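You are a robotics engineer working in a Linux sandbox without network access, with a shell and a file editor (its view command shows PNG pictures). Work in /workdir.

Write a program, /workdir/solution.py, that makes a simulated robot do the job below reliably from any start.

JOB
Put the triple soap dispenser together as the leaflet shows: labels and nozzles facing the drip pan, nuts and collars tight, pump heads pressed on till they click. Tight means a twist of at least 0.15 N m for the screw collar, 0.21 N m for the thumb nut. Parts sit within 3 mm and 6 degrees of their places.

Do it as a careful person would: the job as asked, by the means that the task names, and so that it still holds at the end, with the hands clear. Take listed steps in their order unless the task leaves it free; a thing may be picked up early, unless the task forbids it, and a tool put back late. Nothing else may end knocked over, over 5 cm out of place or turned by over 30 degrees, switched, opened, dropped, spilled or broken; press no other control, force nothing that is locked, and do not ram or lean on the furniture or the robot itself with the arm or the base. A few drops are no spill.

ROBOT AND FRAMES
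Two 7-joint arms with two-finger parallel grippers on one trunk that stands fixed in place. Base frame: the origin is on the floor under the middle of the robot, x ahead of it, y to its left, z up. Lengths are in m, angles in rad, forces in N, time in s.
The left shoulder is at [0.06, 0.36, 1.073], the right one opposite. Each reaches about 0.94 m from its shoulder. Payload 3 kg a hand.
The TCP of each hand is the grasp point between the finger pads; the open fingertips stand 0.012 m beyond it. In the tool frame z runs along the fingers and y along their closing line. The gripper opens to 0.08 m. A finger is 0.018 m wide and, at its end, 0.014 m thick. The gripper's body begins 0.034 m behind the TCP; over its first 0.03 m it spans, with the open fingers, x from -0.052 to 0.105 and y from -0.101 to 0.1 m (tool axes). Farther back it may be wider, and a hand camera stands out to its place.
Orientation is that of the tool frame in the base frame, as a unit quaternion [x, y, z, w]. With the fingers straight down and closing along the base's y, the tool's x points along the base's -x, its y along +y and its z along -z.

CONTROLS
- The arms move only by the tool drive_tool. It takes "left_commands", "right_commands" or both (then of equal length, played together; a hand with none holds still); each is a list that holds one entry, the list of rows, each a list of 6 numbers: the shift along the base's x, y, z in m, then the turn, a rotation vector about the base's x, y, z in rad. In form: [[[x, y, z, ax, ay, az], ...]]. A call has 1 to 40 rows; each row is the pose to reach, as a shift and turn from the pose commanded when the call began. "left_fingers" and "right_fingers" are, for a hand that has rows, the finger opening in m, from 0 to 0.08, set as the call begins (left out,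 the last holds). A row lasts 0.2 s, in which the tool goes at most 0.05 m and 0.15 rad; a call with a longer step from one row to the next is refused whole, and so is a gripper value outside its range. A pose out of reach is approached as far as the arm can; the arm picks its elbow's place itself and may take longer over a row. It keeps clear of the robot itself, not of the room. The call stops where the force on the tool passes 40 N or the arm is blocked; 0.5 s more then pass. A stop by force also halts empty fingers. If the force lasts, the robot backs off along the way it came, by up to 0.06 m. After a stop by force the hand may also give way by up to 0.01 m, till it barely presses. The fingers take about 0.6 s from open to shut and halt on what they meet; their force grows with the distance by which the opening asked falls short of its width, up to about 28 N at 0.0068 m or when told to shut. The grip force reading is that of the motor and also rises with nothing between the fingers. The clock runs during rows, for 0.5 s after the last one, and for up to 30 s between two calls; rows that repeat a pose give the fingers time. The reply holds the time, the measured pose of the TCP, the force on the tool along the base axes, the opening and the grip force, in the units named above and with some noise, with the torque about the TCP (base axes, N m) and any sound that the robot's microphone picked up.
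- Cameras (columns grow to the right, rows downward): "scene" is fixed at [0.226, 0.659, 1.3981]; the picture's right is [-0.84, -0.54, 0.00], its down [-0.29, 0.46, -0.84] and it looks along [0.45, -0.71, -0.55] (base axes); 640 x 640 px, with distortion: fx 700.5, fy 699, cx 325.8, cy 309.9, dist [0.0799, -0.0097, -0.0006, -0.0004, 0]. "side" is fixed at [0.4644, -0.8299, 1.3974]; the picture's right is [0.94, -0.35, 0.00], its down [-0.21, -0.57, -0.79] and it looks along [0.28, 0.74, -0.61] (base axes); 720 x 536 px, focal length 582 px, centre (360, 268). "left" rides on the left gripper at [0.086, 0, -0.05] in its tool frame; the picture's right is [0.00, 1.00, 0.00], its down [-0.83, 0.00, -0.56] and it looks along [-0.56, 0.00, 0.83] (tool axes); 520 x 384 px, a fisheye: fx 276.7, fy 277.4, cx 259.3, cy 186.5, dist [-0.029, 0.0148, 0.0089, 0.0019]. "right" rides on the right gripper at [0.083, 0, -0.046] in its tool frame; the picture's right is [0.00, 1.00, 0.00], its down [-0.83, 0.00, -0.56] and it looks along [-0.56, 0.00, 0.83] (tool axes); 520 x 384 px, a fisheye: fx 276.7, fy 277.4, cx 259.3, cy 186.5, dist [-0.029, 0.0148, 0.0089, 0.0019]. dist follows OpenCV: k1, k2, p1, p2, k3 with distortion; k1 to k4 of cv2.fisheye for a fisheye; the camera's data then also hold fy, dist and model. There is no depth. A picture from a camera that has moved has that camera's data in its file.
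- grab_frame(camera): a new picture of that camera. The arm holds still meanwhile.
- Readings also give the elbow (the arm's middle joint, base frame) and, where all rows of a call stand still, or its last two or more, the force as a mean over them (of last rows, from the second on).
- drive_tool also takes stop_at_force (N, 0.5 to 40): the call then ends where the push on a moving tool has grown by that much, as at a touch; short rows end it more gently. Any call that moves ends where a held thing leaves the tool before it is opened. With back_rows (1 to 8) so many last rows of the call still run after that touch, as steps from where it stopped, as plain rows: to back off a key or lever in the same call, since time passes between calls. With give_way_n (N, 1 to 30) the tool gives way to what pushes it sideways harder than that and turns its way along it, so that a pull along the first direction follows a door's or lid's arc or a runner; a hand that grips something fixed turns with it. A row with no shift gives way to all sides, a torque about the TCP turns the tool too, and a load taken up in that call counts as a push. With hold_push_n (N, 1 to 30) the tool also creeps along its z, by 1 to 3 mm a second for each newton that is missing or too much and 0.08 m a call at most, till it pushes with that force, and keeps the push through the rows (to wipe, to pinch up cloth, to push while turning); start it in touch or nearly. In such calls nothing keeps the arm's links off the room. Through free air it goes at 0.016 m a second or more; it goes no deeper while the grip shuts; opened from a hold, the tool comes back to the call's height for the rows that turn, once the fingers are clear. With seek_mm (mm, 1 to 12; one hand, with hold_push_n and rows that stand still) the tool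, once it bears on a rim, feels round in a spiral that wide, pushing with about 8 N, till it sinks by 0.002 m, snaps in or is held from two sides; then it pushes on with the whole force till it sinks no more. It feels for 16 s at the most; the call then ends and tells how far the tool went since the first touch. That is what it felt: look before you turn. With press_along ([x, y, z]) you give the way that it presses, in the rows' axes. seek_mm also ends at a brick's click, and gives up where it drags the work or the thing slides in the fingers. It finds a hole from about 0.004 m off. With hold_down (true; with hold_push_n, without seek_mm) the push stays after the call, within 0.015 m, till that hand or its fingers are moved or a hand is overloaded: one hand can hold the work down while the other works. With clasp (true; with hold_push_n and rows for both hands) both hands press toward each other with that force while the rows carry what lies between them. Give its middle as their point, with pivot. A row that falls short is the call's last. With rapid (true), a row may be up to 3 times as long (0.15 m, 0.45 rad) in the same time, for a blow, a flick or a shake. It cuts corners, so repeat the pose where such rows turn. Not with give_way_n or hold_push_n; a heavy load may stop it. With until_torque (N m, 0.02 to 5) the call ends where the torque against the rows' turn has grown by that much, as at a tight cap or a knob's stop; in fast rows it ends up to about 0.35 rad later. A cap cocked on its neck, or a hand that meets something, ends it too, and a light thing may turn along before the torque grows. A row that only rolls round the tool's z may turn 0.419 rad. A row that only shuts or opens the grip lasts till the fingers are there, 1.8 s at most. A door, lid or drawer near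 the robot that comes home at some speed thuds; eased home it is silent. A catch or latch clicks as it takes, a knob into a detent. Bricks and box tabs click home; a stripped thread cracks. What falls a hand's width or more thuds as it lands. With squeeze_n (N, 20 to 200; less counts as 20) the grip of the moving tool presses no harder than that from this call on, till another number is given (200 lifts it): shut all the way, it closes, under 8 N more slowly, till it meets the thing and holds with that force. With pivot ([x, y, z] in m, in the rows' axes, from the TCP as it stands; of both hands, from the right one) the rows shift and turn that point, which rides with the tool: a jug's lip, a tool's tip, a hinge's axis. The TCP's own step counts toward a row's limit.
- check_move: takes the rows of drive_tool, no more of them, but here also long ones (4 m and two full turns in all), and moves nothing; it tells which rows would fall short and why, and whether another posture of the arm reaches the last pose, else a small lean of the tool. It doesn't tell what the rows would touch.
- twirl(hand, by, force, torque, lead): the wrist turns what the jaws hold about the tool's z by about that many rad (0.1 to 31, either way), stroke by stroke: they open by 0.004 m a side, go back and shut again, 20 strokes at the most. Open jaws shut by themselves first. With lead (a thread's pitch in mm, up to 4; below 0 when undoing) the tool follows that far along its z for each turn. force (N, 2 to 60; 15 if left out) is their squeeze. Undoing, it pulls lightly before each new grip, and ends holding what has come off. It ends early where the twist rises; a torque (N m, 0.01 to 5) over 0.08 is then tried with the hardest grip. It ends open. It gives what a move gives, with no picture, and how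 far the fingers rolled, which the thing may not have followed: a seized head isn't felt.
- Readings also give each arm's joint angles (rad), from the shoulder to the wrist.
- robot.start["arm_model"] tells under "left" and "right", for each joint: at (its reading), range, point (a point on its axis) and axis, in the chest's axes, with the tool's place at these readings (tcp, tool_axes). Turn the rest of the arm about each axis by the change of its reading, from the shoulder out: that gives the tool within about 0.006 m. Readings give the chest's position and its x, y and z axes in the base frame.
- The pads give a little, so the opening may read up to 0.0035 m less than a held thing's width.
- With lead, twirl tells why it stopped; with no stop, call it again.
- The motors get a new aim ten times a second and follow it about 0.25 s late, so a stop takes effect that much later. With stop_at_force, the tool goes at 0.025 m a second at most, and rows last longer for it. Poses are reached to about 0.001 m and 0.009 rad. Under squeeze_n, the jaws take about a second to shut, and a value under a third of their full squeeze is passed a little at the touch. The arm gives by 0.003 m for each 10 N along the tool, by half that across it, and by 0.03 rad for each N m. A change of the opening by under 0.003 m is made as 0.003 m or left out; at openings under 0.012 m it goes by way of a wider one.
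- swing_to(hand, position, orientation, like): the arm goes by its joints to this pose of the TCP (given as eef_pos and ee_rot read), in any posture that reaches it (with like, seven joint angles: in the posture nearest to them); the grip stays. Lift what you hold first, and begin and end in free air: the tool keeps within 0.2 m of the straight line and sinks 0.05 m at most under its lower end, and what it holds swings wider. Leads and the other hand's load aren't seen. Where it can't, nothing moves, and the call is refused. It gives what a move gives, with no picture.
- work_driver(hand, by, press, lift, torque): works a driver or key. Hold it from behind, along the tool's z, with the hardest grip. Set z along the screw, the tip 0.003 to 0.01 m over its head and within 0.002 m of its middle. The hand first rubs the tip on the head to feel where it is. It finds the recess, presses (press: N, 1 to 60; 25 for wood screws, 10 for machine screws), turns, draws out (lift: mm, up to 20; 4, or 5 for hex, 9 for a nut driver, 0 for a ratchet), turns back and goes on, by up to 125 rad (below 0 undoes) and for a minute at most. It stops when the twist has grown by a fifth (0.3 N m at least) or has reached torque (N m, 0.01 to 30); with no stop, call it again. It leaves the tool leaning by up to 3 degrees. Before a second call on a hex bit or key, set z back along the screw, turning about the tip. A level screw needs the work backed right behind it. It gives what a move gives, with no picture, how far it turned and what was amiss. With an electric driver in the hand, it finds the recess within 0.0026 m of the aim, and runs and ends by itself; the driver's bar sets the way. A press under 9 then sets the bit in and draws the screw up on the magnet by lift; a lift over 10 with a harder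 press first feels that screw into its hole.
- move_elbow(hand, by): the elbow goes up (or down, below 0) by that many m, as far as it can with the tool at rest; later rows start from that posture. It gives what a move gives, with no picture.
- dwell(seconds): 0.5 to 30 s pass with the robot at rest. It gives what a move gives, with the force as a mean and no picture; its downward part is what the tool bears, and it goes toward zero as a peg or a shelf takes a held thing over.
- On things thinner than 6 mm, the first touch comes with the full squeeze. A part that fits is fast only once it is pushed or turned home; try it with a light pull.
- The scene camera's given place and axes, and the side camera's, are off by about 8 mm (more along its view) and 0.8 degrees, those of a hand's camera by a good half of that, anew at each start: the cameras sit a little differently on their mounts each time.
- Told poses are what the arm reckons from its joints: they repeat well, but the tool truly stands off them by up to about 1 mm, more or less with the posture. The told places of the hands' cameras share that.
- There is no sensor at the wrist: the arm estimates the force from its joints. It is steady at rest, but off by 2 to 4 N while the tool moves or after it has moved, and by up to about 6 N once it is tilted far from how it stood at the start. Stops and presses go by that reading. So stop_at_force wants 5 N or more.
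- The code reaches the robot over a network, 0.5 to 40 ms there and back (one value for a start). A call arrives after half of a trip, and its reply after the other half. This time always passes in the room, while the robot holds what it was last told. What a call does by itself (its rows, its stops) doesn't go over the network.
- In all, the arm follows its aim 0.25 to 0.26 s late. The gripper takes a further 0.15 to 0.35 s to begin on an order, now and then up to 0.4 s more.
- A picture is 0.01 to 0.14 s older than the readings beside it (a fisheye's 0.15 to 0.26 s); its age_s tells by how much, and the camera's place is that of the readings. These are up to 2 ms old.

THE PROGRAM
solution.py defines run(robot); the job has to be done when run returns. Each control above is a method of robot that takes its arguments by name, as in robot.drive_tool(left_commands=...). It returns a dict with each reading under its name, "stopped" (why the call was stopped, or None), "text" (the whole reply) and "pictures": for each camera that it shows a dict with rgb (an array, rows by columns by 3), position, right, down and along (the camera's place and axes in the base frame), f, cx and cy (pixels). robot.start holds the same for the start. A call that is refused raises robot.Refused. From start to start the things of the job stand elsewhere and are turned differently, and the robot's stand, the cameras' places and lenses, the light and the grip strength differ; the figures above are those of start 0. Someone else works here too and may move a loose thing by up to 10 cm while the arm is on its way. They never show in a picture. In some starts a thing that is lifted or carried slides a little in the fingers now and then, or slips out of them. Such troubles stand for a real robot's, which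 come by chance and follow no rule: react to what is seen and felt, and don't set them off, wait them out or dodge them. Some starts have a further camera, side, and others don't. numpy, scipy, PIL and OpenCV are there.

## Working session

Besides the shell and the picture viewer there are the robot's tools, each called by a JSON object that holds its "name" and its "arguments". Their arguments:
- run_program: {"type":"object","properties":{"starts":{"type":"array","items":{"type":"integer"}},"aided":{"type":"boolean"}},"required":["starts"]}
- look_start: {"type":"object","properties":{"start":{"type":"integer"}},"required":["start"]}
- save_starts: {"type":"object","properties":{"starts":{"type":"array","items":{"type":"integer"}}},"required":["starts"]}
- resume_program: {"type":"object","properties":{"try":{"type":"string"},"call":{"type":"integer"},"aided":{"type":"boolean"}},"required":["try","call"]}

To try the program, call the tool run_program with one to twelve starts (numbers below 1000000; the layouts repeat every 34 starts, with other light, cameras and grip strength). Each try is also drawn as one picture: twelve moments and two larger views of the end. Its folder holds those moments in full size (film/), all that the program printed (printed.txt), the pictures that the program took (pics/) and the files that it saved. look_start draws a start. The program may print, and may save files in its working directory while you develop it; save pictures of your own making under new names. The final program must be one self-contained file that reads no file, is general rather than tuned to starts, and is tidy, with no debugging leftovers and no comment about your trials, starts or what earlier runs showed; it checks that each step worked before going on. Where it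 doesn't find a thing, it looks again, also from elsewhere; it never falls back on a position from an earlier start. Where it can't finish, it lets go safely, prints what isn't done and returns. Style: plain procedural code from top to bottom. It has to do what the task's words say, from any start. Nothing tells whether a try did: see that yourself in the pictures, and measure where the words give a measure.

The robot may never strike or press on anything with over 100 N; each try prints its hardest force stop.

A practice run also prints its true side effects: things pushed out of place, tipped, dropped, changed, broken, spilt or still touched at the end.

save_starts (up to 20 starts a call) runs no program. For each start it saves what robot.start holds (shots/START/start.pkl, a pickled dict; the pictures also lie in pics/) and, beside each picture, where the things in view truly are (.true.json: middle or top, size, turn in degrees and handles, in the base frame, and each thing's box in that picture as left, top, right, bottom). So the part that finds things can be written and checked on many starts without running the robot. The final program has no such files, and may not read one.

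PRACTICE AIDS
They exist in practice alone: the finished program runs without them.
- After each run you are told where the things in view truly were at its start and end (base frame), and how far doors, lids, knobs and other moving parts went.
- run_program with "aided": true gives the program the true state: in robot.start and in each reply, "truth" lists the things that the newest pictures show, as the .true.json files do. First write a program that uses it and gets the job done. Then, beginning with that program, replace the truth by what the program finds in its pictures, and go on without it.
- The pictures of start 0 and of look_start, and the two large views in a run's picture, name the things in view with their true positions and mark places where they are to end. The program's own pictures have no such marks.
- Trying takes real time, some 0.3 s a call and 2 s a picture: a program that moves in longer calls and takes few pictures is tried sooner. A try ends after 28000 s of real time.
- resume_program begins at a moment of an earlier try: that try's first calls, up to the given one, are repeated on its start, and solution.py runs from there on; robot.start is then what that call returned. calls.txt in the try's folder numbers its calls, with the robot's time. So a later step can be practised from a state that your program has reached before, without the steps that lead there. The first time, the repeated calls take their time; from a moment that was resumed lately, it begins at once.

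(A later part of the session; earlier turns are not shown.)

```bash
cd /workdir && cat src/f_plan.py
```

```text
# ---------------------------------------------------------------- keeping clear

HAND_SKIN = surface_points(HAND_SOLIDS, 0.008)
WRIST_SKIN = 0.06 * unit(surface_points(np.array([box(1, 1, 1)]), 0.5))
NEAR = 0.02


@functools.cache
def finger_skin(width):
    return surface_points(finger_solids(width), 0.004)


def room_around(points, things):
    """The distance of each point from the nearest thing, up to NEAR."""
    room = np.full(len(points), NEAR)
    low, high = points.min(0) - NEAR, points.max(0) + NEAR
    for thing in things:
        solids, place = SHAPES[thing['kind']]['solids'], thing['pose']
        centres, halves = apply(place, solids[:, :3]), solids[:, 3:6] @ abs(place[:3, :3].T)
        near = ((centres + halves > low) & (centres - halves < high)).all(1)
        for solid, centre, half in zip(solids[near], centres[near], halves[near]):
            close = np.flatnonzero(abs(points[:, 2] - centre[2]) < half[2] + NEAR)
            close = close[(abs(points[close, :2] - centre[:2]) < half[:2] + NEAR).all(1)]
            if len(close):
                local = (points[close] - place[:3, 3]) @ place[:3, :3]
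                room[close] = np.minimum(room[close], distance_to(solid[None], local))
    return room


def tightness(hand, tool, width, things, load=None):
    """From 0, where the hand and its load have plenty of room, to 1 and more, where they would touch something."""
    fingers = apply(tool, finger_skin(round(width, 3)))
    body = np.vstack([apply(tool, HAND_SKIN), wrist_point(hand, tool) + WRIST_SKIN])
    room = room_around(np.vstack([fingers, body] + ([] if load is None else [apply(tool, load)])), things)
    fingers, body, carried = np.split(room, [len(fingers), len(fingers) + len(body)])
    lacks = (0.006 - fingers.min()) / 0.005, (0.016 - body.min()) / 0.014, (0.006 - carried.min(initial=1)) / 0.005
    return max(0, *lacks) / state['leeway']


def is_clear(hand, poses, width, things, load=None, limit=1.0):
    return all(tightness(hand, tool, width, things, load) < limit for tool in poses)


def along_line(tool, shift):
    count = int(np.ceil(np.linalg.norm(shift) / 0.012))
    return [shifted(tool, shift * (i + 1) / count) for i in range(count)]


def way_out(hand, tool, width, things, load=None, length=0.06):
    """A pose with free air above it to which the hand can draw back from this one, or None."""
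    back = -tool[:3, 2]
    directions = [UP] if back[2] > 0.999 else [back, UP, unit(UP + back)] if load is None else [UP, unit(UP + back), back]
    for shift in [length * direction for direction in directions] + [0.09 * back]:
        poses = along_line(tool, shift)
        if in_reach(hand, poses[-1]) and is_clear(hand, poses + along_line(poses[-1], 0.07 * UP), width, things, load):
            return poses[-1]
    return None


def drawn_in(hand, tool):
    """The pose, moved toward the shoulder as far as the arm needs."""
    for _ in range(60):
        if stretch(hand, tool) < LONGEST_STRETCH - 0.008:
            break
        tool = shifted(tool, 0.004 * unit((SHOULDER[hand] - tool[:3, 3]) * (1, 1, 0)))
    return tool


def raised(hand, tool, height):
    return drawn_in(hand, shifted(tool, (height - tool[2, 3]) * UP)) if height > tool[2, 3] else tool


def route(hand, start, end, width, things, load=None):
    """The corners of a way from start to end that passes over everything with room to spare.

    A hand that leans far at either end comes upright on the way, which keeps the wrist from flipping."""
    stops = [start, end]
    if max(start[2, 2], end[2, 2]) > -0.87:
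        straight = between(hand, start, end, 0.03)
        halfway = straight[len(straight) // 2]
        stops.insert(1, drawn_in(hand, pose(halfway[:3, 3], swing(halfway[:3, 2], -UP) @ halfway[:3, :3])))
    height = min(start[2, 3], end[2, 3]) if load is not None else TABLE_HEIGHT + 0.18
    while height < 1.2:
        corners = [raised(hand, tool, height) for tool in stops]
        poses = [tool for leg in zip(corners, corners[1:]) for tool in between(hand, *leg, 0.012, 0.07)]
        if is_clear(hand, corners[:1] + poses, width, things, load, 0.01):
            break
        height += 0.02
    return [raised(hand, tool, height + 0.015) for tool in stops] + [end]


# ---------------------------------------------------------------- ways to grip

ROUND = ('nut', 'collar', 'pump')
# Yaws and leans of the fingers on a part, in degrees.
AROUND, ALONG_Y, ALONG_X, SQUARE = range(0, 360, 15), (0, 180), (90, 270), range(0, 360, 90)
MILD, STEEP, LEVEL, UNDER = (0, 12, -12, 24, -24, 35, -35), (45, -45, 57, -57), (90, -90), (135, -135, 147, -147, 180)


def grips_at(point, width, yaws, leans, cost=0.0, backs=(0,), spare=0.014, top=UP, rough=False):
    """Grips on a part in its own frame, from the side that is on top; the fingers lean about the line along which they close.

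    A rough grip only serves to bring the part to a spare place."""
    return [dict(tool=pose(point, swing(UP, unit(np.array(top))) @ downward(*np.radians([yaw, lean]))) @ pose((0, 0, -back)),
                 width=width, open=min(0.08, max(0.018, width + spare)), release=max(0.013, width + 0.008),
                 cost=cost + 40 * back, rough=rough)
            for yaw in yaws for lean in leans for back in backs]


def flask_grips():
    """By the neck, by the shoulder, and by the body of one that lies."""
    grips = grips_at((0, 0, 0.1085), 0.0255, AROUND, MILD)
    grips += grips_at((0, 0, 0.1075), 0.0255, AROUND, STEEP + (80, -80), 0.3, (0, 0.005))
    grips += grips_at((0, 0, 0.082), 0.048, SQUARE, STEEP, backs=(0.008, 0.014))
    for z in (0.02, 0.045, 0.07):
        grips += grips_at((0, 0, z), 0.048, SQUARE, (90, -90, 110, -110), 6 * abs(z - 0.045), (0.008,))
    for z in (0.012, 0.025):
        grips += grips_at((0, 0, z), 0.048, SQUARE, (125, -125, 140, -140), 0.3, (0.008,))
    return grips


def pump_grips():
    """By the body above or below the flange, and by the flange of one that lies."""
    return (grips_at((0, 0, 0.0165), 0.0135, AROUND, MILD + STEEP, backs=(0, 0.004, 0.007))
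            + grips_at((0, 0, -0.014), 0.0145, ALONG_Y, LEVEL + (70, -70, 110, -110), 0.2, (0.004, 0.007))
            + grips_at((0, 0, 0.0015), 0.003, ALONG_X, MILD + STEEP, backs=(0.021,), top=(1, 0, 0), rough=True))


def collar_grips():
    """By the rim, whichever way up it lies, and by its two faces."""
    return (grips_at((0, 0, 0.015), 0.0353, AROUND, MILD + STEEP, backs=(0, 0.003))
            + grips_at((0, 0, 0.0085), 0.0353, ALONG_Y, LEVEL)
            + grips_at((0, 0, 0.002), 0.0353, AROUND, UNDER, backs=(0, 0.003))
            + grips_at((0, 0, 0.0085), 0.017, ALONG_X, MILD + STEEP, 0.3, (0, 0.005), top=(1, 0, 0), rough=True))


def nut_grips():
    """By the rim, whichever way up it lies, and by its two faces."""
    return (grips_at((0, 0, 0.015), 0.0273, AROUND, MILD + STEEP, backs=(0, 0.003))
            + grips_at((0, 0, 0.014), 0.0273, ALONG_Y, STEEP, backs=(0.006,))
            + grips_at((0, 0, 0.012), 0.0273, ALONG_Y, LEVEL, backs=(0.001,))
            + grips_at((0, 0, 0.004), 0.0273, AROUND, UNDER, backs=(0.003, 0.006))
            + grips_at((0, 0, 0.0087), 0.0175, ALONG_X, MILD + STEEP, 0.3, (0.002, 0.006), top=(1, 0, 0), rough=True))


def head_grips():
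    """By the cap, from end to end and by the nozzle; then for one that lies nose down, on its side or upside down."""
    yaws = [side + turned for side in ALONG_Y for turned in (0, 15, -15, 28, -28)]
    leans = MILD + STEEP
    grips = grips_at((0, 0, 0.015), 0.0233, yaws, leans, backs=(0, 0.003, 0.007, 0.01))
    for y in (0, 0.004, -0.004):
        grips += grips_at((-0.02, y, 0.015), 0.0628, ALONG_X, leans + (18, -18, 30, -30), 0.1 + 100 * abs(y), (0, 0.003, 0.006))
    for x in (-0.026, -0.04):
        grips += grips_at((x, 0, 0.019), 0.0084, ALONG_Y, leans, 0.4, (0, 0.005), rough=True)
    for y, (z, far_leans) in itertools.product((0, 0.003, -0.003, 0.006, -0.006), ((0.016, STEEP + LEVEL), (0.009, UNDER))):
        grips += grips_at((-0.02, y, z), 0.0628, (85, 95, 265, 275), far_leans, 0.3, (0.007, 0.009, 0.011))
    for y in (0, 0.004, -0.004):
        grips += grips_at((-0.0195, y, 0.018), 0.0628, ALONG_X, leans, 0.3, (0.003, 0.006), top=(0.22, 0, 1), rough=True)
    for side, (point, width) in itertools.product((1, -1), (((0, 0, 0.0098), 0.0195), ((-0.036, 0, 0.017), 0.0055))):
        grips += grips_at(point, width, ALONG_Y, leans + (30, -30), 0.3, (0.004, 0.008), top=(0, side, 0), rough=True)
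    for point, width, yaws in (((0, 0, 0.005), 0.02, AROUND), ((-0.036, 0, 0.015), 0.0084, ALONG_Y)):
        grips += grips_at(point, width, yaws, MILD + (30, -30), 0.3, (0.006, 0.01), top=(0, 0.001, -1), rough=True)
    return grips


def pan_grips():
    """By one of the long walls."""
    return [grip for x, y in itertools.product((-0.0235, 0.0235), (0, 0.025, -0.025))
            for grip in grips_at((x, y, 0.019), 0.0023, ALONG_X, MILD[:5], 8 * abs(y), spare=0.02)]


def bar_grips():
    """Across its width, and through two holes or through a hole and around an end."""
    grips, leans = [], (0, 6, -6, 12, -12, 18, -18, -23, -26, -30)
    for y in (0, 0.035, -0.035):
        grips += grips_at((0, y, 0.006), 0.0438, ALONG_X, MILD, 3 * abs(y), (0, 0.007))
    for (y, width, cost), side in itertools.product(((0.035, 0.0406, 0.3), (0.1147, 0.06, 1.5)), (1, -1)):
        grips += grips_at((0, side * y, 0.008), width, ALONG_Y, leans, cost, spare=0.0154, rough=True)
    return grips


def make_grips():
    """The grips for each kind of part in which the hand has room; small parts also get ones that open less."""
    grips = {'flask': flask_grips(), 'pump': pump_grips(), 'collar': collar_grips(), 'nut': nut_grips(), 'head': head_grips(),
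             'grate': grips_at((0, 0, 0.028), 0.0052, ALONG_X, MILD), 'pan': pan_grips(), 'bar': bar_grips()}
    for kind in ('collar', 'nut', 'head'):
        grips[kind] += [dict(grip, open=grip['width'] + 0.006, release=grip['width'] + 0.006, cost=grip['cost'] + 0.4)
                        for grip in grips[kind]]
    palm = HAND_SKIN[HAND_SKIN[:, 2] > -0.05]
    for kind in ('flask', 'pump', 'collar', 'nut', 'head', 'grate'):
        skins = (apply(grip['tool'], np.vstack([finger_skin(grip['release']), palm])) for grip in grips[kind])
        grips[kind] = [grip for grip, skin in zip(grips[kind], skins) if distance_to(SHAPES[kind]['solids'], skin).min() > 0.001]
    return grips


GRIPS = make_grips()


def strain(hand, tools):
    """How awkward poses are for the arm: the lean, and the nearness to its limits. Infinite out of reach."""
    lean = np.arccos(np.clip(-tools[..., 2, 2], -1, 1))
    bend = wrist_bend(hand, tools)
    cost = (lean + 10 * np.maximum(0, stretch(hand, tools) - 0.685) + 0.3 * np.maximum(0, abs(wrist_roll(hand, tools)) - 2)
            + 3 * np.maximum(0, 0.4 - bend))
    return np.where(in_reach(hand, tools) & (lean < 1.05) & (bend > 0.2), cost, np.inf)


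def plan_grip(hand, tool, grip, part, things, pull):
    """How to reach a grip and lift the part out with it, or None if something is in the way."""
    tight = tightness(hand, tool, grip['open'], things)
    if tight >= 1:
        return None
    lifted = shifted(tool, pull * UP)
    load = apply(np.linalg.inv(grip['tool']), SKIN[part['kind']])
    if not in_reach(hand, lifted) or not is_clear(hand, [tool] + along_line(tool, pull * UP), grip['width'], things):
        return None
    hover, out = way_out(hand, tool, grip['open'], things), way_out(hand, lifted, grip['width'], things, load, 0.024)
    return None if hover is None or out is None else dict(tool=tool, hover=hover, lifted=lifted, out=out, cost=0.5 * tight)


def free_height(part):
    """How far the part has to rise to come free of what is around it."""
    skin, things = apply(part['pose'], SKIN[part['kind']]), obstacles(part)
    for height in np.arange(0.008, 0.13, 0.002):
        if all(room_around(skin + (height + more) * UP, things).min() > 0.0006 for more in (-0.003, 0.002, 0.007, 0.012)):
            return height
    return 0.13


def grip_strains(kind, places):
    """The strain for each hand, each of the part's places and each grip; poses that have failed count extra."""
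    tools = np.array(places)[:, None] @ np.array([grip['tool'] for grip in GRIPS[kind]])
    costs = np.array([strain(hand, tools) for hand in HANDS])
    for hand, failed in state['setbacks']:
        nearness = np.linalg.norm((tools - failed)[..., :3, :] * (1, 1, 1, 25), axis=(-2, -1))
        costs[HANDS.index(hand)] += 0.5 * np.maximum(0, 1 - nearness)
    return costs


def plan_transfer(part, goals, known, budget=3.0):
    """The best hand and grip for taking a part to one of the goals, or None. Known keeps the grips looked into so far."""
    things, grips = obstacles(part), GRIPS[part['kind']]
    costs = (grip_strains(part['kind'], [part['pose']]) + grip_strains(part['kind'], [goal['pose'] for goal in goals])
             + [grip['cost'] for grip in grips] + [[goal['cost']] for goal in goals])

    def look_into(hand, place, grip):
        tool = place @ grip['tool']
        key = hand, grip['open'], (tool.round(4) + 0).tobytes()
        if key not in known:
            rise = known.setdefault(place[:3, 2:].round(4).tobytes(), [])
            rise[:] = rise or [free_height(dict(part, pose=place))]
            known[key] = plan_grip(hand, tool, grip, part, things, rise[0])
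        return known[key]

    best = dict(cost=budget)
    for h, g, i in zip(*np.unravel_index(np.argsort(costs, axis=None), costs.shape)):
        hand, goal, grip, cost = HANDS[h], goals[g], grips[i], costs[h, g, i]
        if cost > best['cost'] - 0.1:
            break
        pick = (goal['spare'] or not grip['rough']) and look_into(hand, part['pose'], grip)
        place = pick and cost + pick['cost'] < best['cost'] and look_into(hand, goal['pose'], dict(grip, open=grip['release']))
        if place and cost + pick['cost'] + place['cost'] < best['cost']:
            best = dict(cost=cost + pick['cost'] + place['cost'], part=part, hand=hand, grip=grip, goal=goal,
                        pick=pick, place=place)
    return best if 'hand' in best else None


def spare_places(part):
    """Free places where the part can be set down, upright or as it lies, to be gripped anew."""
    kind, mat = part['kind'], state['mat']['pose']
    rotations = [] if kind == 'pump' else [np.eye(3)]
    if part['pose'][2, 2] < (0.99 if kind == 'head' else 0.7):
        rotations.append(part['pose'][:3, :3])
    if part['pose'][2, 2] < -0.7:
        rotations += [rest_rotation(rest) for rest in TUMBLES.get(kind, [])[:-1]]
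    spots = [*itertools.product([-0.15], np.arange(-0.13, 0.34, 0.035)), *itertools.product((-0.07, 0.0), (0.22, 0.27, 0.32)),
             *itertools.product((-0.15, -0.08), (-0.46, 0.46)), *itertools.product([-0.182], (-0.3, 0.06, 0.13, 0.2, 0.3))]
    things, places = scenery(part), []
    for rotation, (x, y), yaw in itertools.product(rotations, spots, range(0, 360, 180 if kind in ('pan', 'grate') else 45)):
        place = mat @ pose((x, y, 0), turn(UP, np.radians(yaw)) @ rotation) @ pose(-SHAPES[kind]['solids'][0, :3])
        skin = apply(place, SKIN[kind])
        ground = ground_height(skin)
        lift = (ground[0] - skin[:, 2].min()) * UP
        if np.ptp(ground) == 0 and room_around(skin[::3] + lift, things).min() > 0.008:
            places.append(shifted(place, lift))
    return places


def plan_parking(bar):
    """How to take the bar from behind the base, if possible onto the supports that the grate has left, or None."""
    choices = [[state['mat']['pose'] @ pose((-0.163, y, 0.01), turn(UP, np.radians(yaw))) for yaw in yaws]
               for y, yaws in ((-0.099, (-7, 173)), (-0.033, (0, 180)))] + [spare_places(bar)]
    known = {}
    for places in choices:
        goals = [dict(pose=place, spare=True, cost=0) for place in places
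                 if room_around(apply(place, SKIN['bar']), known_parts(bar)).min() > 0.002]
        plan = goals and plan_transfer(bar, goals, known, 5.5)
        if plan:
            return plan
    return None


def plan_detour(part, goals, known, budget):
    """The first of the transfers that take a part to one of the goals by way of spare places, or None."""
    kind = part['kind']
    places = [place for place in spare_places(part) if gap(place, part['pose'])[0] > 0.01 or gap(place, part['pose'])[1] > 0.5]
    if not places:
        return None
    more_upright = [place for place in places if place[2, 2] > part['pose'][2, 2] + 0.4]
    goals = goals + [dict(pose=place, spare=True, cost=1.2 * (2 - place[2, 2])) for place in more_upright]
    last = grip_strains(kind, [goal['pose'] for goal in goals]) + [[goal['cost']] for goal in goals]
    least = (grip_strains(kind, places) + last.min(1, keepdims=True)).min((0, 2))
    stops = [dict(pose=place, spare=True, cost=cost + 0.3 * gap(place, goals[0]['pose'])[0])
             for place, cost in zip(places, least)]
    best = None
    for _ in range(8):
        plan = plan_transfer(part, stops, known, best['cost'] if best else budget)
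        if plan is None:
            break
        onward = plan_transfer(dict(part, pose=plan['goal']['pose']), goals, known, 5.5)
        plan['cost'] += (onward['cost'] if onward else 7) - plan['goal']['cost']
        plan['goal']['cost'] = np.inf
        if plan['cost'] < (best['cost'] if best else budget):
            best = plan
    return best


def plan_move(part, goals):
    """How to take the part to one of the goals, directly or by a detour. None if there is no way."""
    known = {}
    direct = plan_transfer(part, goals, known)
    detour = (direct is None or direct['cost'] > 1.5) and plan_detour(part, goals, known, direct['cost'] - 0.7 if direct else 11)
    return dict(detour, cost=detour['cost'] + 0.7) if detour else direct


def plan_clearing(part):
    """How to take the nearest loose thing out of the way of a part that can't be gripped, or None."""
    def distance(other):
        return np.linalg.norm(middle(other) - middle(part))

    for other in sorted(known_parts(part), key=distance):
        if not other['mounted'] and other['kind'] not in ('pump', 'bar') and distance(other) < 0.13:
            places = [place for place in spare_places(other) if distance(dict(other, pose=place)) > 0.16]
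            goals = [dict(pose=place, spare=True, cost=gap(place, other['pose'])[0]) for place in places]
            plan = goals and plan_transfer(other, goals, {}, 4)
            if plan:
                return plan
    return None


def goals_at(kind, support, offset):
    """The poses, all equally right, in which a part sits at that offset from its support."""
    step = 15 if kind in ROUND else 360 if kind in ('flask', 'head') else 180
    level = state['base']['pose'][:3, :3]
    return [dict(pose=pose(support['pose'][:3, 3] + level @ offset, level @ turn(UP, np.radians(yaw))), spare=False, cost=0)
            for yaw in range(0, 360, step)]
```

```bash
cd /workdir && cat src/g_look.py
```

```text
# ---------------------------------------------------------------- getting about and looking

PARKED = {hand: pose((0.45, 0.5 * SIDE[hand], 1.08), downward()) for hand in HANDS}
USUAL_JOINTS = [0, -0.5, 0, 2.4, 0, 1.2, 0]

# Places of the hand for the first pictures, in the mat's x and y, and its height, yaw and lean.
SURVEY = {'left': [(-0.125, 0.03, 0.23, 0, 0), (-0.045, 0.1, 0.23, -1.57, 0), (-0.045, 0.38, 0.27, -1.57, 0),
                   (-0.005, 0.3, 0.27, -3.14, 0), (-0.125, 0.32, 0.27, 0, -0.2), (-0.065, 0.2, 0.27, 1.27, 0)],
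          'right': [(-0.125, -0.03, 0.23, 0, 0), (-0.045, -0.1, 0.23, 1.57, 0), (-0.045, -0.35, 0.23, 1.57, 0),
                    (-0.005, -0.25, 0.25, 3.14, 0), (-0.125, -0.32, 0.25, 0, -0.2), (-0.065, -0.15, 0.25, -1.27, 0)]}


def look(hand):
    call('dwell', seconds=0.5)
    picture = state['robot'].grab_frame(camera=hand)['pictures'][hand]
    return make_view(hand, picture, tool_pose(hand), opening(hand))


def shift_world(change):
    for thing in (state['mat'], state['base'], *state['parts']):
        if thing['pose'] is not None:
            thing['pose'] = change @ thing['pose']


def use(hand):
    """Parks the other hand and takes on this arm's reckoning of where things are. Returns how that shifts them."""
    other = state['hand']
    shift = state['bias'][hand] - state['bias'][other]
    if other != hand:
        travel(other, PARKED[other])
        shift_world(pose(shift))
        state['hand'] = hand
    return shift


def bump(hand, reason):
    """The mishap of meeting something unforeseen, after which the base and the parts nearby are looked for anew."""
    state['setbacks'].append((hand, tool_pose(hand)))
    state['base doubted'] = True
    for part in known_parts():
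        if not part['mounted'] and part['kind'] != 'pump' and np.linalg.norm((middle(part) - tool_pose(hand)[:3, 3])[:2]) < 0.15:
            part.update(lost=True, fallen=True)
    return Mishap(reason)


def check_arrival(hand, target):
    distance, angle = gap(tool_pose(hand), target)
    if distance > 0.005 or angle > 0.05:
        note('SHORT', hand, 1000 * (tool_pose(hand) - target)[:3, 3], angle, stretch(hand, target), wrist_roll(hand, target), str(state['readings'][hand + '_joint angles']), state['readings']['text'][:300].replace('\n', ' '))  # DEV
        state['setbacks'].append((hand, target))
        state['tangled'] = True
        raise Mishap('the arm fell short')


def wound_up(hand):
    """Whether the arm has fallen short, or its shoulder or wrist has flipped over."""
    joints = state['readings'][hand + '_joint angles']
    return state['tangled'] or abs(joints[0]) > 2.2 or joints[5] < 0


def unwind(hand):
    """Swings the arm, high above the table, back to its parking place and its usual posture."""
    tool = tool_pose(hand)
    note('UNWIND', hand, state['tangled'], bool(state['carrying']), str(state['readings'][hand + '_joint angles']))  # DEV
    move(hand, raised(hand, tool, PARKED[hand][2, 3]), pose((0.5, tool[1, 3], PARKED[hand][2, 3]), tool[:3, :3]))
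    call('swing_to', hand=hand, position=PARKED[hand][:3, 3].tolist(), orientation=[0, 1, 0, 0], like=USUAL_JOINTS)
    forget_aim(hand)
    state['tangled'] = False


def pass_over(hand, target, width, things, go_to, load=None):
    """Takes the hand over the things to the target, corner by corner; it starts afresh once if the arm winds itself up."""
    for last_try in (False, True):
        if wound_up(hand):
            unwind(hand)
        for corner in route(hand, tool_pose(hand), target, width, things, load):
            go_to(corner)
            if wound_up(hand) and not last_try:
                break
        else:
            break
    check_arrival(hand, target)


def travel(hand, target, fingers=None):
    """Takes the empty hand to the target, gently where it comes down low."""
    def go_to(corner):
        gently = {'stop_at_force': 10} if corner[2, 3] < min(state['aim'][hand][2, 3] - 0.005, TABLE_HEIGHT + 0.17) else {}
        stopped = move(hand, corner, fingers=fingers, **gently)
        if stopped:
            raise bump(hand, stopped)

    target = shifted(target, use(hand))
    pass_over(hand, target, max(opening(hand), fingers or 0), obstacles(), go_to)


def viewpoints(point, things, toward=None):
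    """Hand poses from which the camera has a clear sight of the point, the easiest first."""
    found = []
    for hand, yaw, height, ahead in itertools.product(HANDS, np.radians(range(0, 360, 30)), (0.11, 0.16, 0.21), (0, -0.06, 0.05)):
        rotation = downward(yaw)
        tool = drawn_in(hand, pose(point + height * UP + ahead * rotation[:, 0], rotation))
        sight = apply(tool, CAMERA) - point
        across, down = abs(sight @ rotation[:, 1]), np.arctan2(sight @ rotation[:, 0], sight[2])
        if in_reach(hand, tool) and across < 0.1 and 0.15 < down < 0.85 and (toward is None or unit(sight) @ toward > 0.35):
            hidden = any(hidden_by(SHAPES[thing['kind']]['solids'], apply(np.linalg.inv(thing['pose']), point[None]),
                                   apply(np.linalg.inv(thing['pose']), point + sight))[0] for thing in things)
            cost = strain(hand, tool) + 3 * np.linalg.norm(sight) + 5 * across + hidden + 0.3 * (hand != state['hand'])
            found.append((cost, hand, tool, unit(sight)))
    return sorted(found, key=lambda entry: entry[0])


def look_around(point, part, count, toward=None):
    """Pictures of a place from different sides, all with one hand's camera."""
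    choices, views, sights = viewpoints(point, scenery(part), toward), [], []
    while len(views) < count and choices:
        choices.sort(key=lambda entry: entry[0] + sum(2 * max(0, entry[3] @ sight - 0.6) / 0.4 for sight in sights))
        _, hand, tool, sight = choices.pop(0)
        if tightness(hand, tool, 0.08, obstacles()) == 0 and tool[2, 3] > TABLE_HEIGHT + 0.15:
            travel(hand, tool, fingers=0.08)
            views.append(look(hand))
            sights.append(sight)
            choices = [entry for entry in choices if entry[1] == hand]
    return views


def survey(hand):
    """Pictures of this hand's side of the table."""
    views = []
    for x, y, z, yaw, lean in SURVEY[hand]:
        use(hand)
        target = drawn_in(hand, state['mat']['pose'] @ pose((x, y, z), downward(yaw, lean)))
        move(hand, raised(hand, tool_pose(hand), min(target[2, 3], TABLE_HEIGHT + 0.24)), target, fingers=0.08)
        views.append(look(hand))
    return views


def check_base(part=None):
    """Looks whether the base has slid and follows it with the parts on it. Returns pictures that show the part too."""
    point = apply(state['base']['pose'], np.array([-0.03, 0, 0.06]))
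    views = look_around(point if part is None else 0.4 * point + 0.6 * middle(part), part, 3)
    base, others = dict(state['base']), [state['mat'], *known_parts()]
    share = refit(base, views, others, (0.004, 0.004, 0.0003, 0.0001, 0.0001, 0.02))
    if share < 0.4:
        share, base = max((share, base), find_base(views, 'base'), key=lambda entry: entry[0])
    change = base['pose'] @ np.linalg.inv(state['base']['pose'])
    note('base', share, 1000 * (base['pose'] - state['base']['pose'])[:3, 3], np.degrees(change[1, 0]), base['pose'][:3, 3])  # DEV
    if share > 0.3:
        for thing in (state['base'], *[other for other in state['parts'] if other['mounted']]):
            thing['pose'] = change @ thing['pose']
    state['base doubted'] = False
    return views


def adopt(part, found, views, needed):
    """Takes the pose that was found for a part if it scores what is needed."""
    note('found', part['name'], found['score'], against_truth(found))  # DEV
    if found['score'] > needed:
        part.update(pose=found['pose'], lost=False)
        if part['kind'] in ROUND and abs(part['pose'][2, 2]) < 0.7:
            part['pose'] = part['pose'] @ pose(rotation=turn(UP, np.arctan2(part['pose'][2, 1], part['pose'][2, 0])))
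        if part['kind'] == 'flask':
            forget_label(part)
            read_label(part, views)


def try_at(part, place, views):
    """The part as it fits best close to that place, with its score."""
    trial, others = dict(part, pose=place), scenery()
    chosen = best_views(trial, views, others)
    refit(trial, chosen, others, (0.004, 0.004, 0.004, 0.12, 0.12, 0.12))
    rate(trial, chosen, others)
    if part['fallen']:
        trial['score'] *= max(1, loneliness(trial, chosen))
    return trial


def search_stem(head, views):
    """Scored poses in which a head may hang askew on a pump's stem, if it was last seen at one."""
    tops = [apply(pump['pose'], 0.03 * UP) for pump in parts_named('pump') if pump['mounted']]
    tops = [top for top in tops if np.linalg.norm(top - head['pose'][:3, 3]) < 0.03]
    turns = Rotation.from_euler('zyz', list(itertools.product(range(-60, 61, 12), (-28, -52), range(0, 360, 15))), degrees=True)
    places = [pose(top, rotation) @ pose(-0.004 * UP) for top in tops for rotation in turns.as_matrix()]
    places.sort(key=lambda place: -coloured_share(dict(head, pose=place), views, scenery()))
    trials = [try_at(dict(head, fallen=False), place, views) for place in places[:12]]
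    return [dict(trial, score=trial['score'] * (coloured_share(trial, views, scenery()) - 0.7) / 0.15)
            for trial in trials if trial['score'] > 0]


def find_in(views, parts):
    """Looks in the pictures for lost parts, first where they may be expected and then anywhere."""
    expected = []
    for part in parts:
        expected.append([try_at(part, place, views) for place in (part['pose'], *part['haunts']) if place is not None])
        if expected[-1] and not part['fallen']:
            adopt(part, max(expected[-1], key=score_of), views, 0.42)
    for part, trials in zip(parts, expected):
        if part['lost']:
            if part['kind'] == 'head' and trials:
                trials += search_stem(part, views)
            found = max([search(part, views, scenery()), *trials], key=score_of)
            for ledge in LEDGES * (part['fallen'] or part['mounted'] and part['kind'] in ('pan', 'grate')):
                if found['score'] < (0.42 if part['kind'] == 'pan' else 0.35):
                    found = max(found, search(part, views, scenery(), ledge), key=score_of)
            adopt(part, found, views, 0.31)
            if part['lost'] and found['score'] > 0.13:
                part['haunts'] = [found['pose'], *part['haunts'][:2]]


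def look_closely(part, place):
    """Looks for a lost part around that place, and for others that were lost there."""
    point = middle(dict(part, pose=place))
    views = look_around(np.r_[point[:2], np.clip(point[2], TABLE_HEIGHT + 0.06, TABLE_HEIGHT + 0.14)], part, 3)
    if views:
        find_in(views, [other for other in state['parts'] if other is part or other['lost'] and other['pose'] is not None
                        and np.linalg.norm(middle(other) - point) < 0.12])


def locate(part):
    """Looks for a lost part, where it may be expected and then all over the table."""
    visited = []
    for hand in (None, *sorted(HANDS, key=lambda hand: hand != state['hand'])):
        if part['lost'] and hand:
            find_in(survey(hand), [part])
        for place in (part['pose'], *part['haunts']):
            if part['lost'] and place is not None and all(np.linalg.norm((place - other)[:2, 3]) > 0.04 for other in visited):
                visited.append(place)
                look_closely(part, place)
    part['missing'] = part['lost']
    part['fallen'] |= part['lost']


def look_for_label(flask):
    """Looks at the faces of the flask that have not been seen, until it is clear which has the label."""
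    for _ in range(2):
        unseen = [flask['pose'][:3, :3] @ turn(UP, face * np.pi / 2)[:, 0] for face in np.flatnonzero(flask['sureness'] == 0)]
        for inward in unseen:
            if not label_is_known(flask) and inward[2] < 0.5:
                read_label(flask, look_around(middle(flask) - 0.024 * inward, flask, 1, -inward))


def touch_down(hand):
    """Feels the height of the base or the mat, which pictures from above cannot tell, and sets the camera's mount by it."""
    use(hand)
    base, things = state['base']['pose'], obstacles()
    spots = ([base @ pose((-0.062, y, 2 * PLATE[5])) for y in np.arange(-0.12, 0.13, 0.02)]
             + [state['mat']['pose'] @ pose((x, y, 0)) for x in (-0.16, -0.06, 0.03) for y in np.arange(-0.35, 0.36, 0.025)])
    tools = [spot @ pose(FINGERTIP * UP, downward(yaw)) for spot in spots for yaw in np.radians(range(0, 360, 90))]
    tools.sort(key=lambda tool: strain(hand, tool) + 3 * gap(tool, base)[0])
    tool = next((tool for tool in tools
                 if is_clear(hand, along_line(shifted(tool, 0.07 * UP), -0.063 * UP), 0, things, limit=0.2)), None)
    if tool is None:
        raise Mishap('there is no free spot to touch')
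    travel(hand, shifted(tool, 0.07 * UP), fingers=0)
    move(hand, shifted(tool, 0.024 * UP), step=0.02, stop_at_force=8)
    errors = [np.inf]
    for _ in range(4):
        if not move(hand, shifted(tool, -0.022 * UP), step=0.002, stop_at_force=6):
            break
        errors.append((tool_pose(hand) - tool)[2, 3])
        note('touch', hand, errors[-1], tool[:3, 3])  # DEV
        if abs(errors[-1] - errors[-2]) < 0.0008:
            state['mount'][hand][:3] -= errors[-1] * np.array([0, -0.559, 0.829])
            state['bias'][hand] += errors[-1] * UP
            shift_world(pose(errors[-1] * UP))
            move(hand, shifted(tool, 0.07 * UP), step=0.02)
            return True
        move(hand, shifted(tool_pose(hand), 0.004 * UP))
    raise bump(hand, 'the fingers did not touch down where they should')


def calibrate(hand):
    """Finds the base and how this hand's camera sits on its mount. Returns the base and the pictures taken."""
    for y in (0.1, -0.1, 0.25):
        move(hand, pose((0.55, y * SIDE[hand], 1.08), downward()), fingers=0.08)
        views = [look(hand)]
        learn_mat_colour(views[0])
        share, base = find_base(views, 'base on mat')
        note('first', share, base['pose'][:3, 3])  # DEV
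        if share > 0.3:
            if hand == HANDS[0]:
                state['mat']['pose'] = state['base']['pose'] = base['pose']
            views += survey(hand)
            state['mount'][hand] = calibrate_by_features(views)
            _, base = find_base(views[:3], 'base on mat')
            if fit(base, views, [], (0.003, 0.003, 0.003, 0.001, 0.001, 0.01), (3, 2, 1.5), with_mount=True) > 0.45:
                return base, views
    raise Mishap('the base is nowhere to be seen')


def get_bearings(hand):
    """Finds the base and the parts on this hand's side."""
    use(hand)
    base, views = calibrate(hand)
    place = pose(base['pose'][:3, 3], levelling(base['pose'][:3, :3])[0] @ base['pose'][:3, :3])
    note('calibrated', place[:3, 3], state['mount'][hand])  # DEV
    if hand != HANDS[0]:
        state['bias'][hand] = (place - state['mat']['pose'])[:3, 3]
    shift_world(place @ np.linalg.inv(state['mat']['pose']))
    if hand == HANDS[0]:
        for name, holders in HOLDERS.items():
            for part, holder in zip(parts_named(name), holders):
                part.update(pose=place @ pose(holder), lost=name != 'pump')
    find_in(views, [part for part in state['parts'] if part['lost'] and part['side'] == hand])
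```

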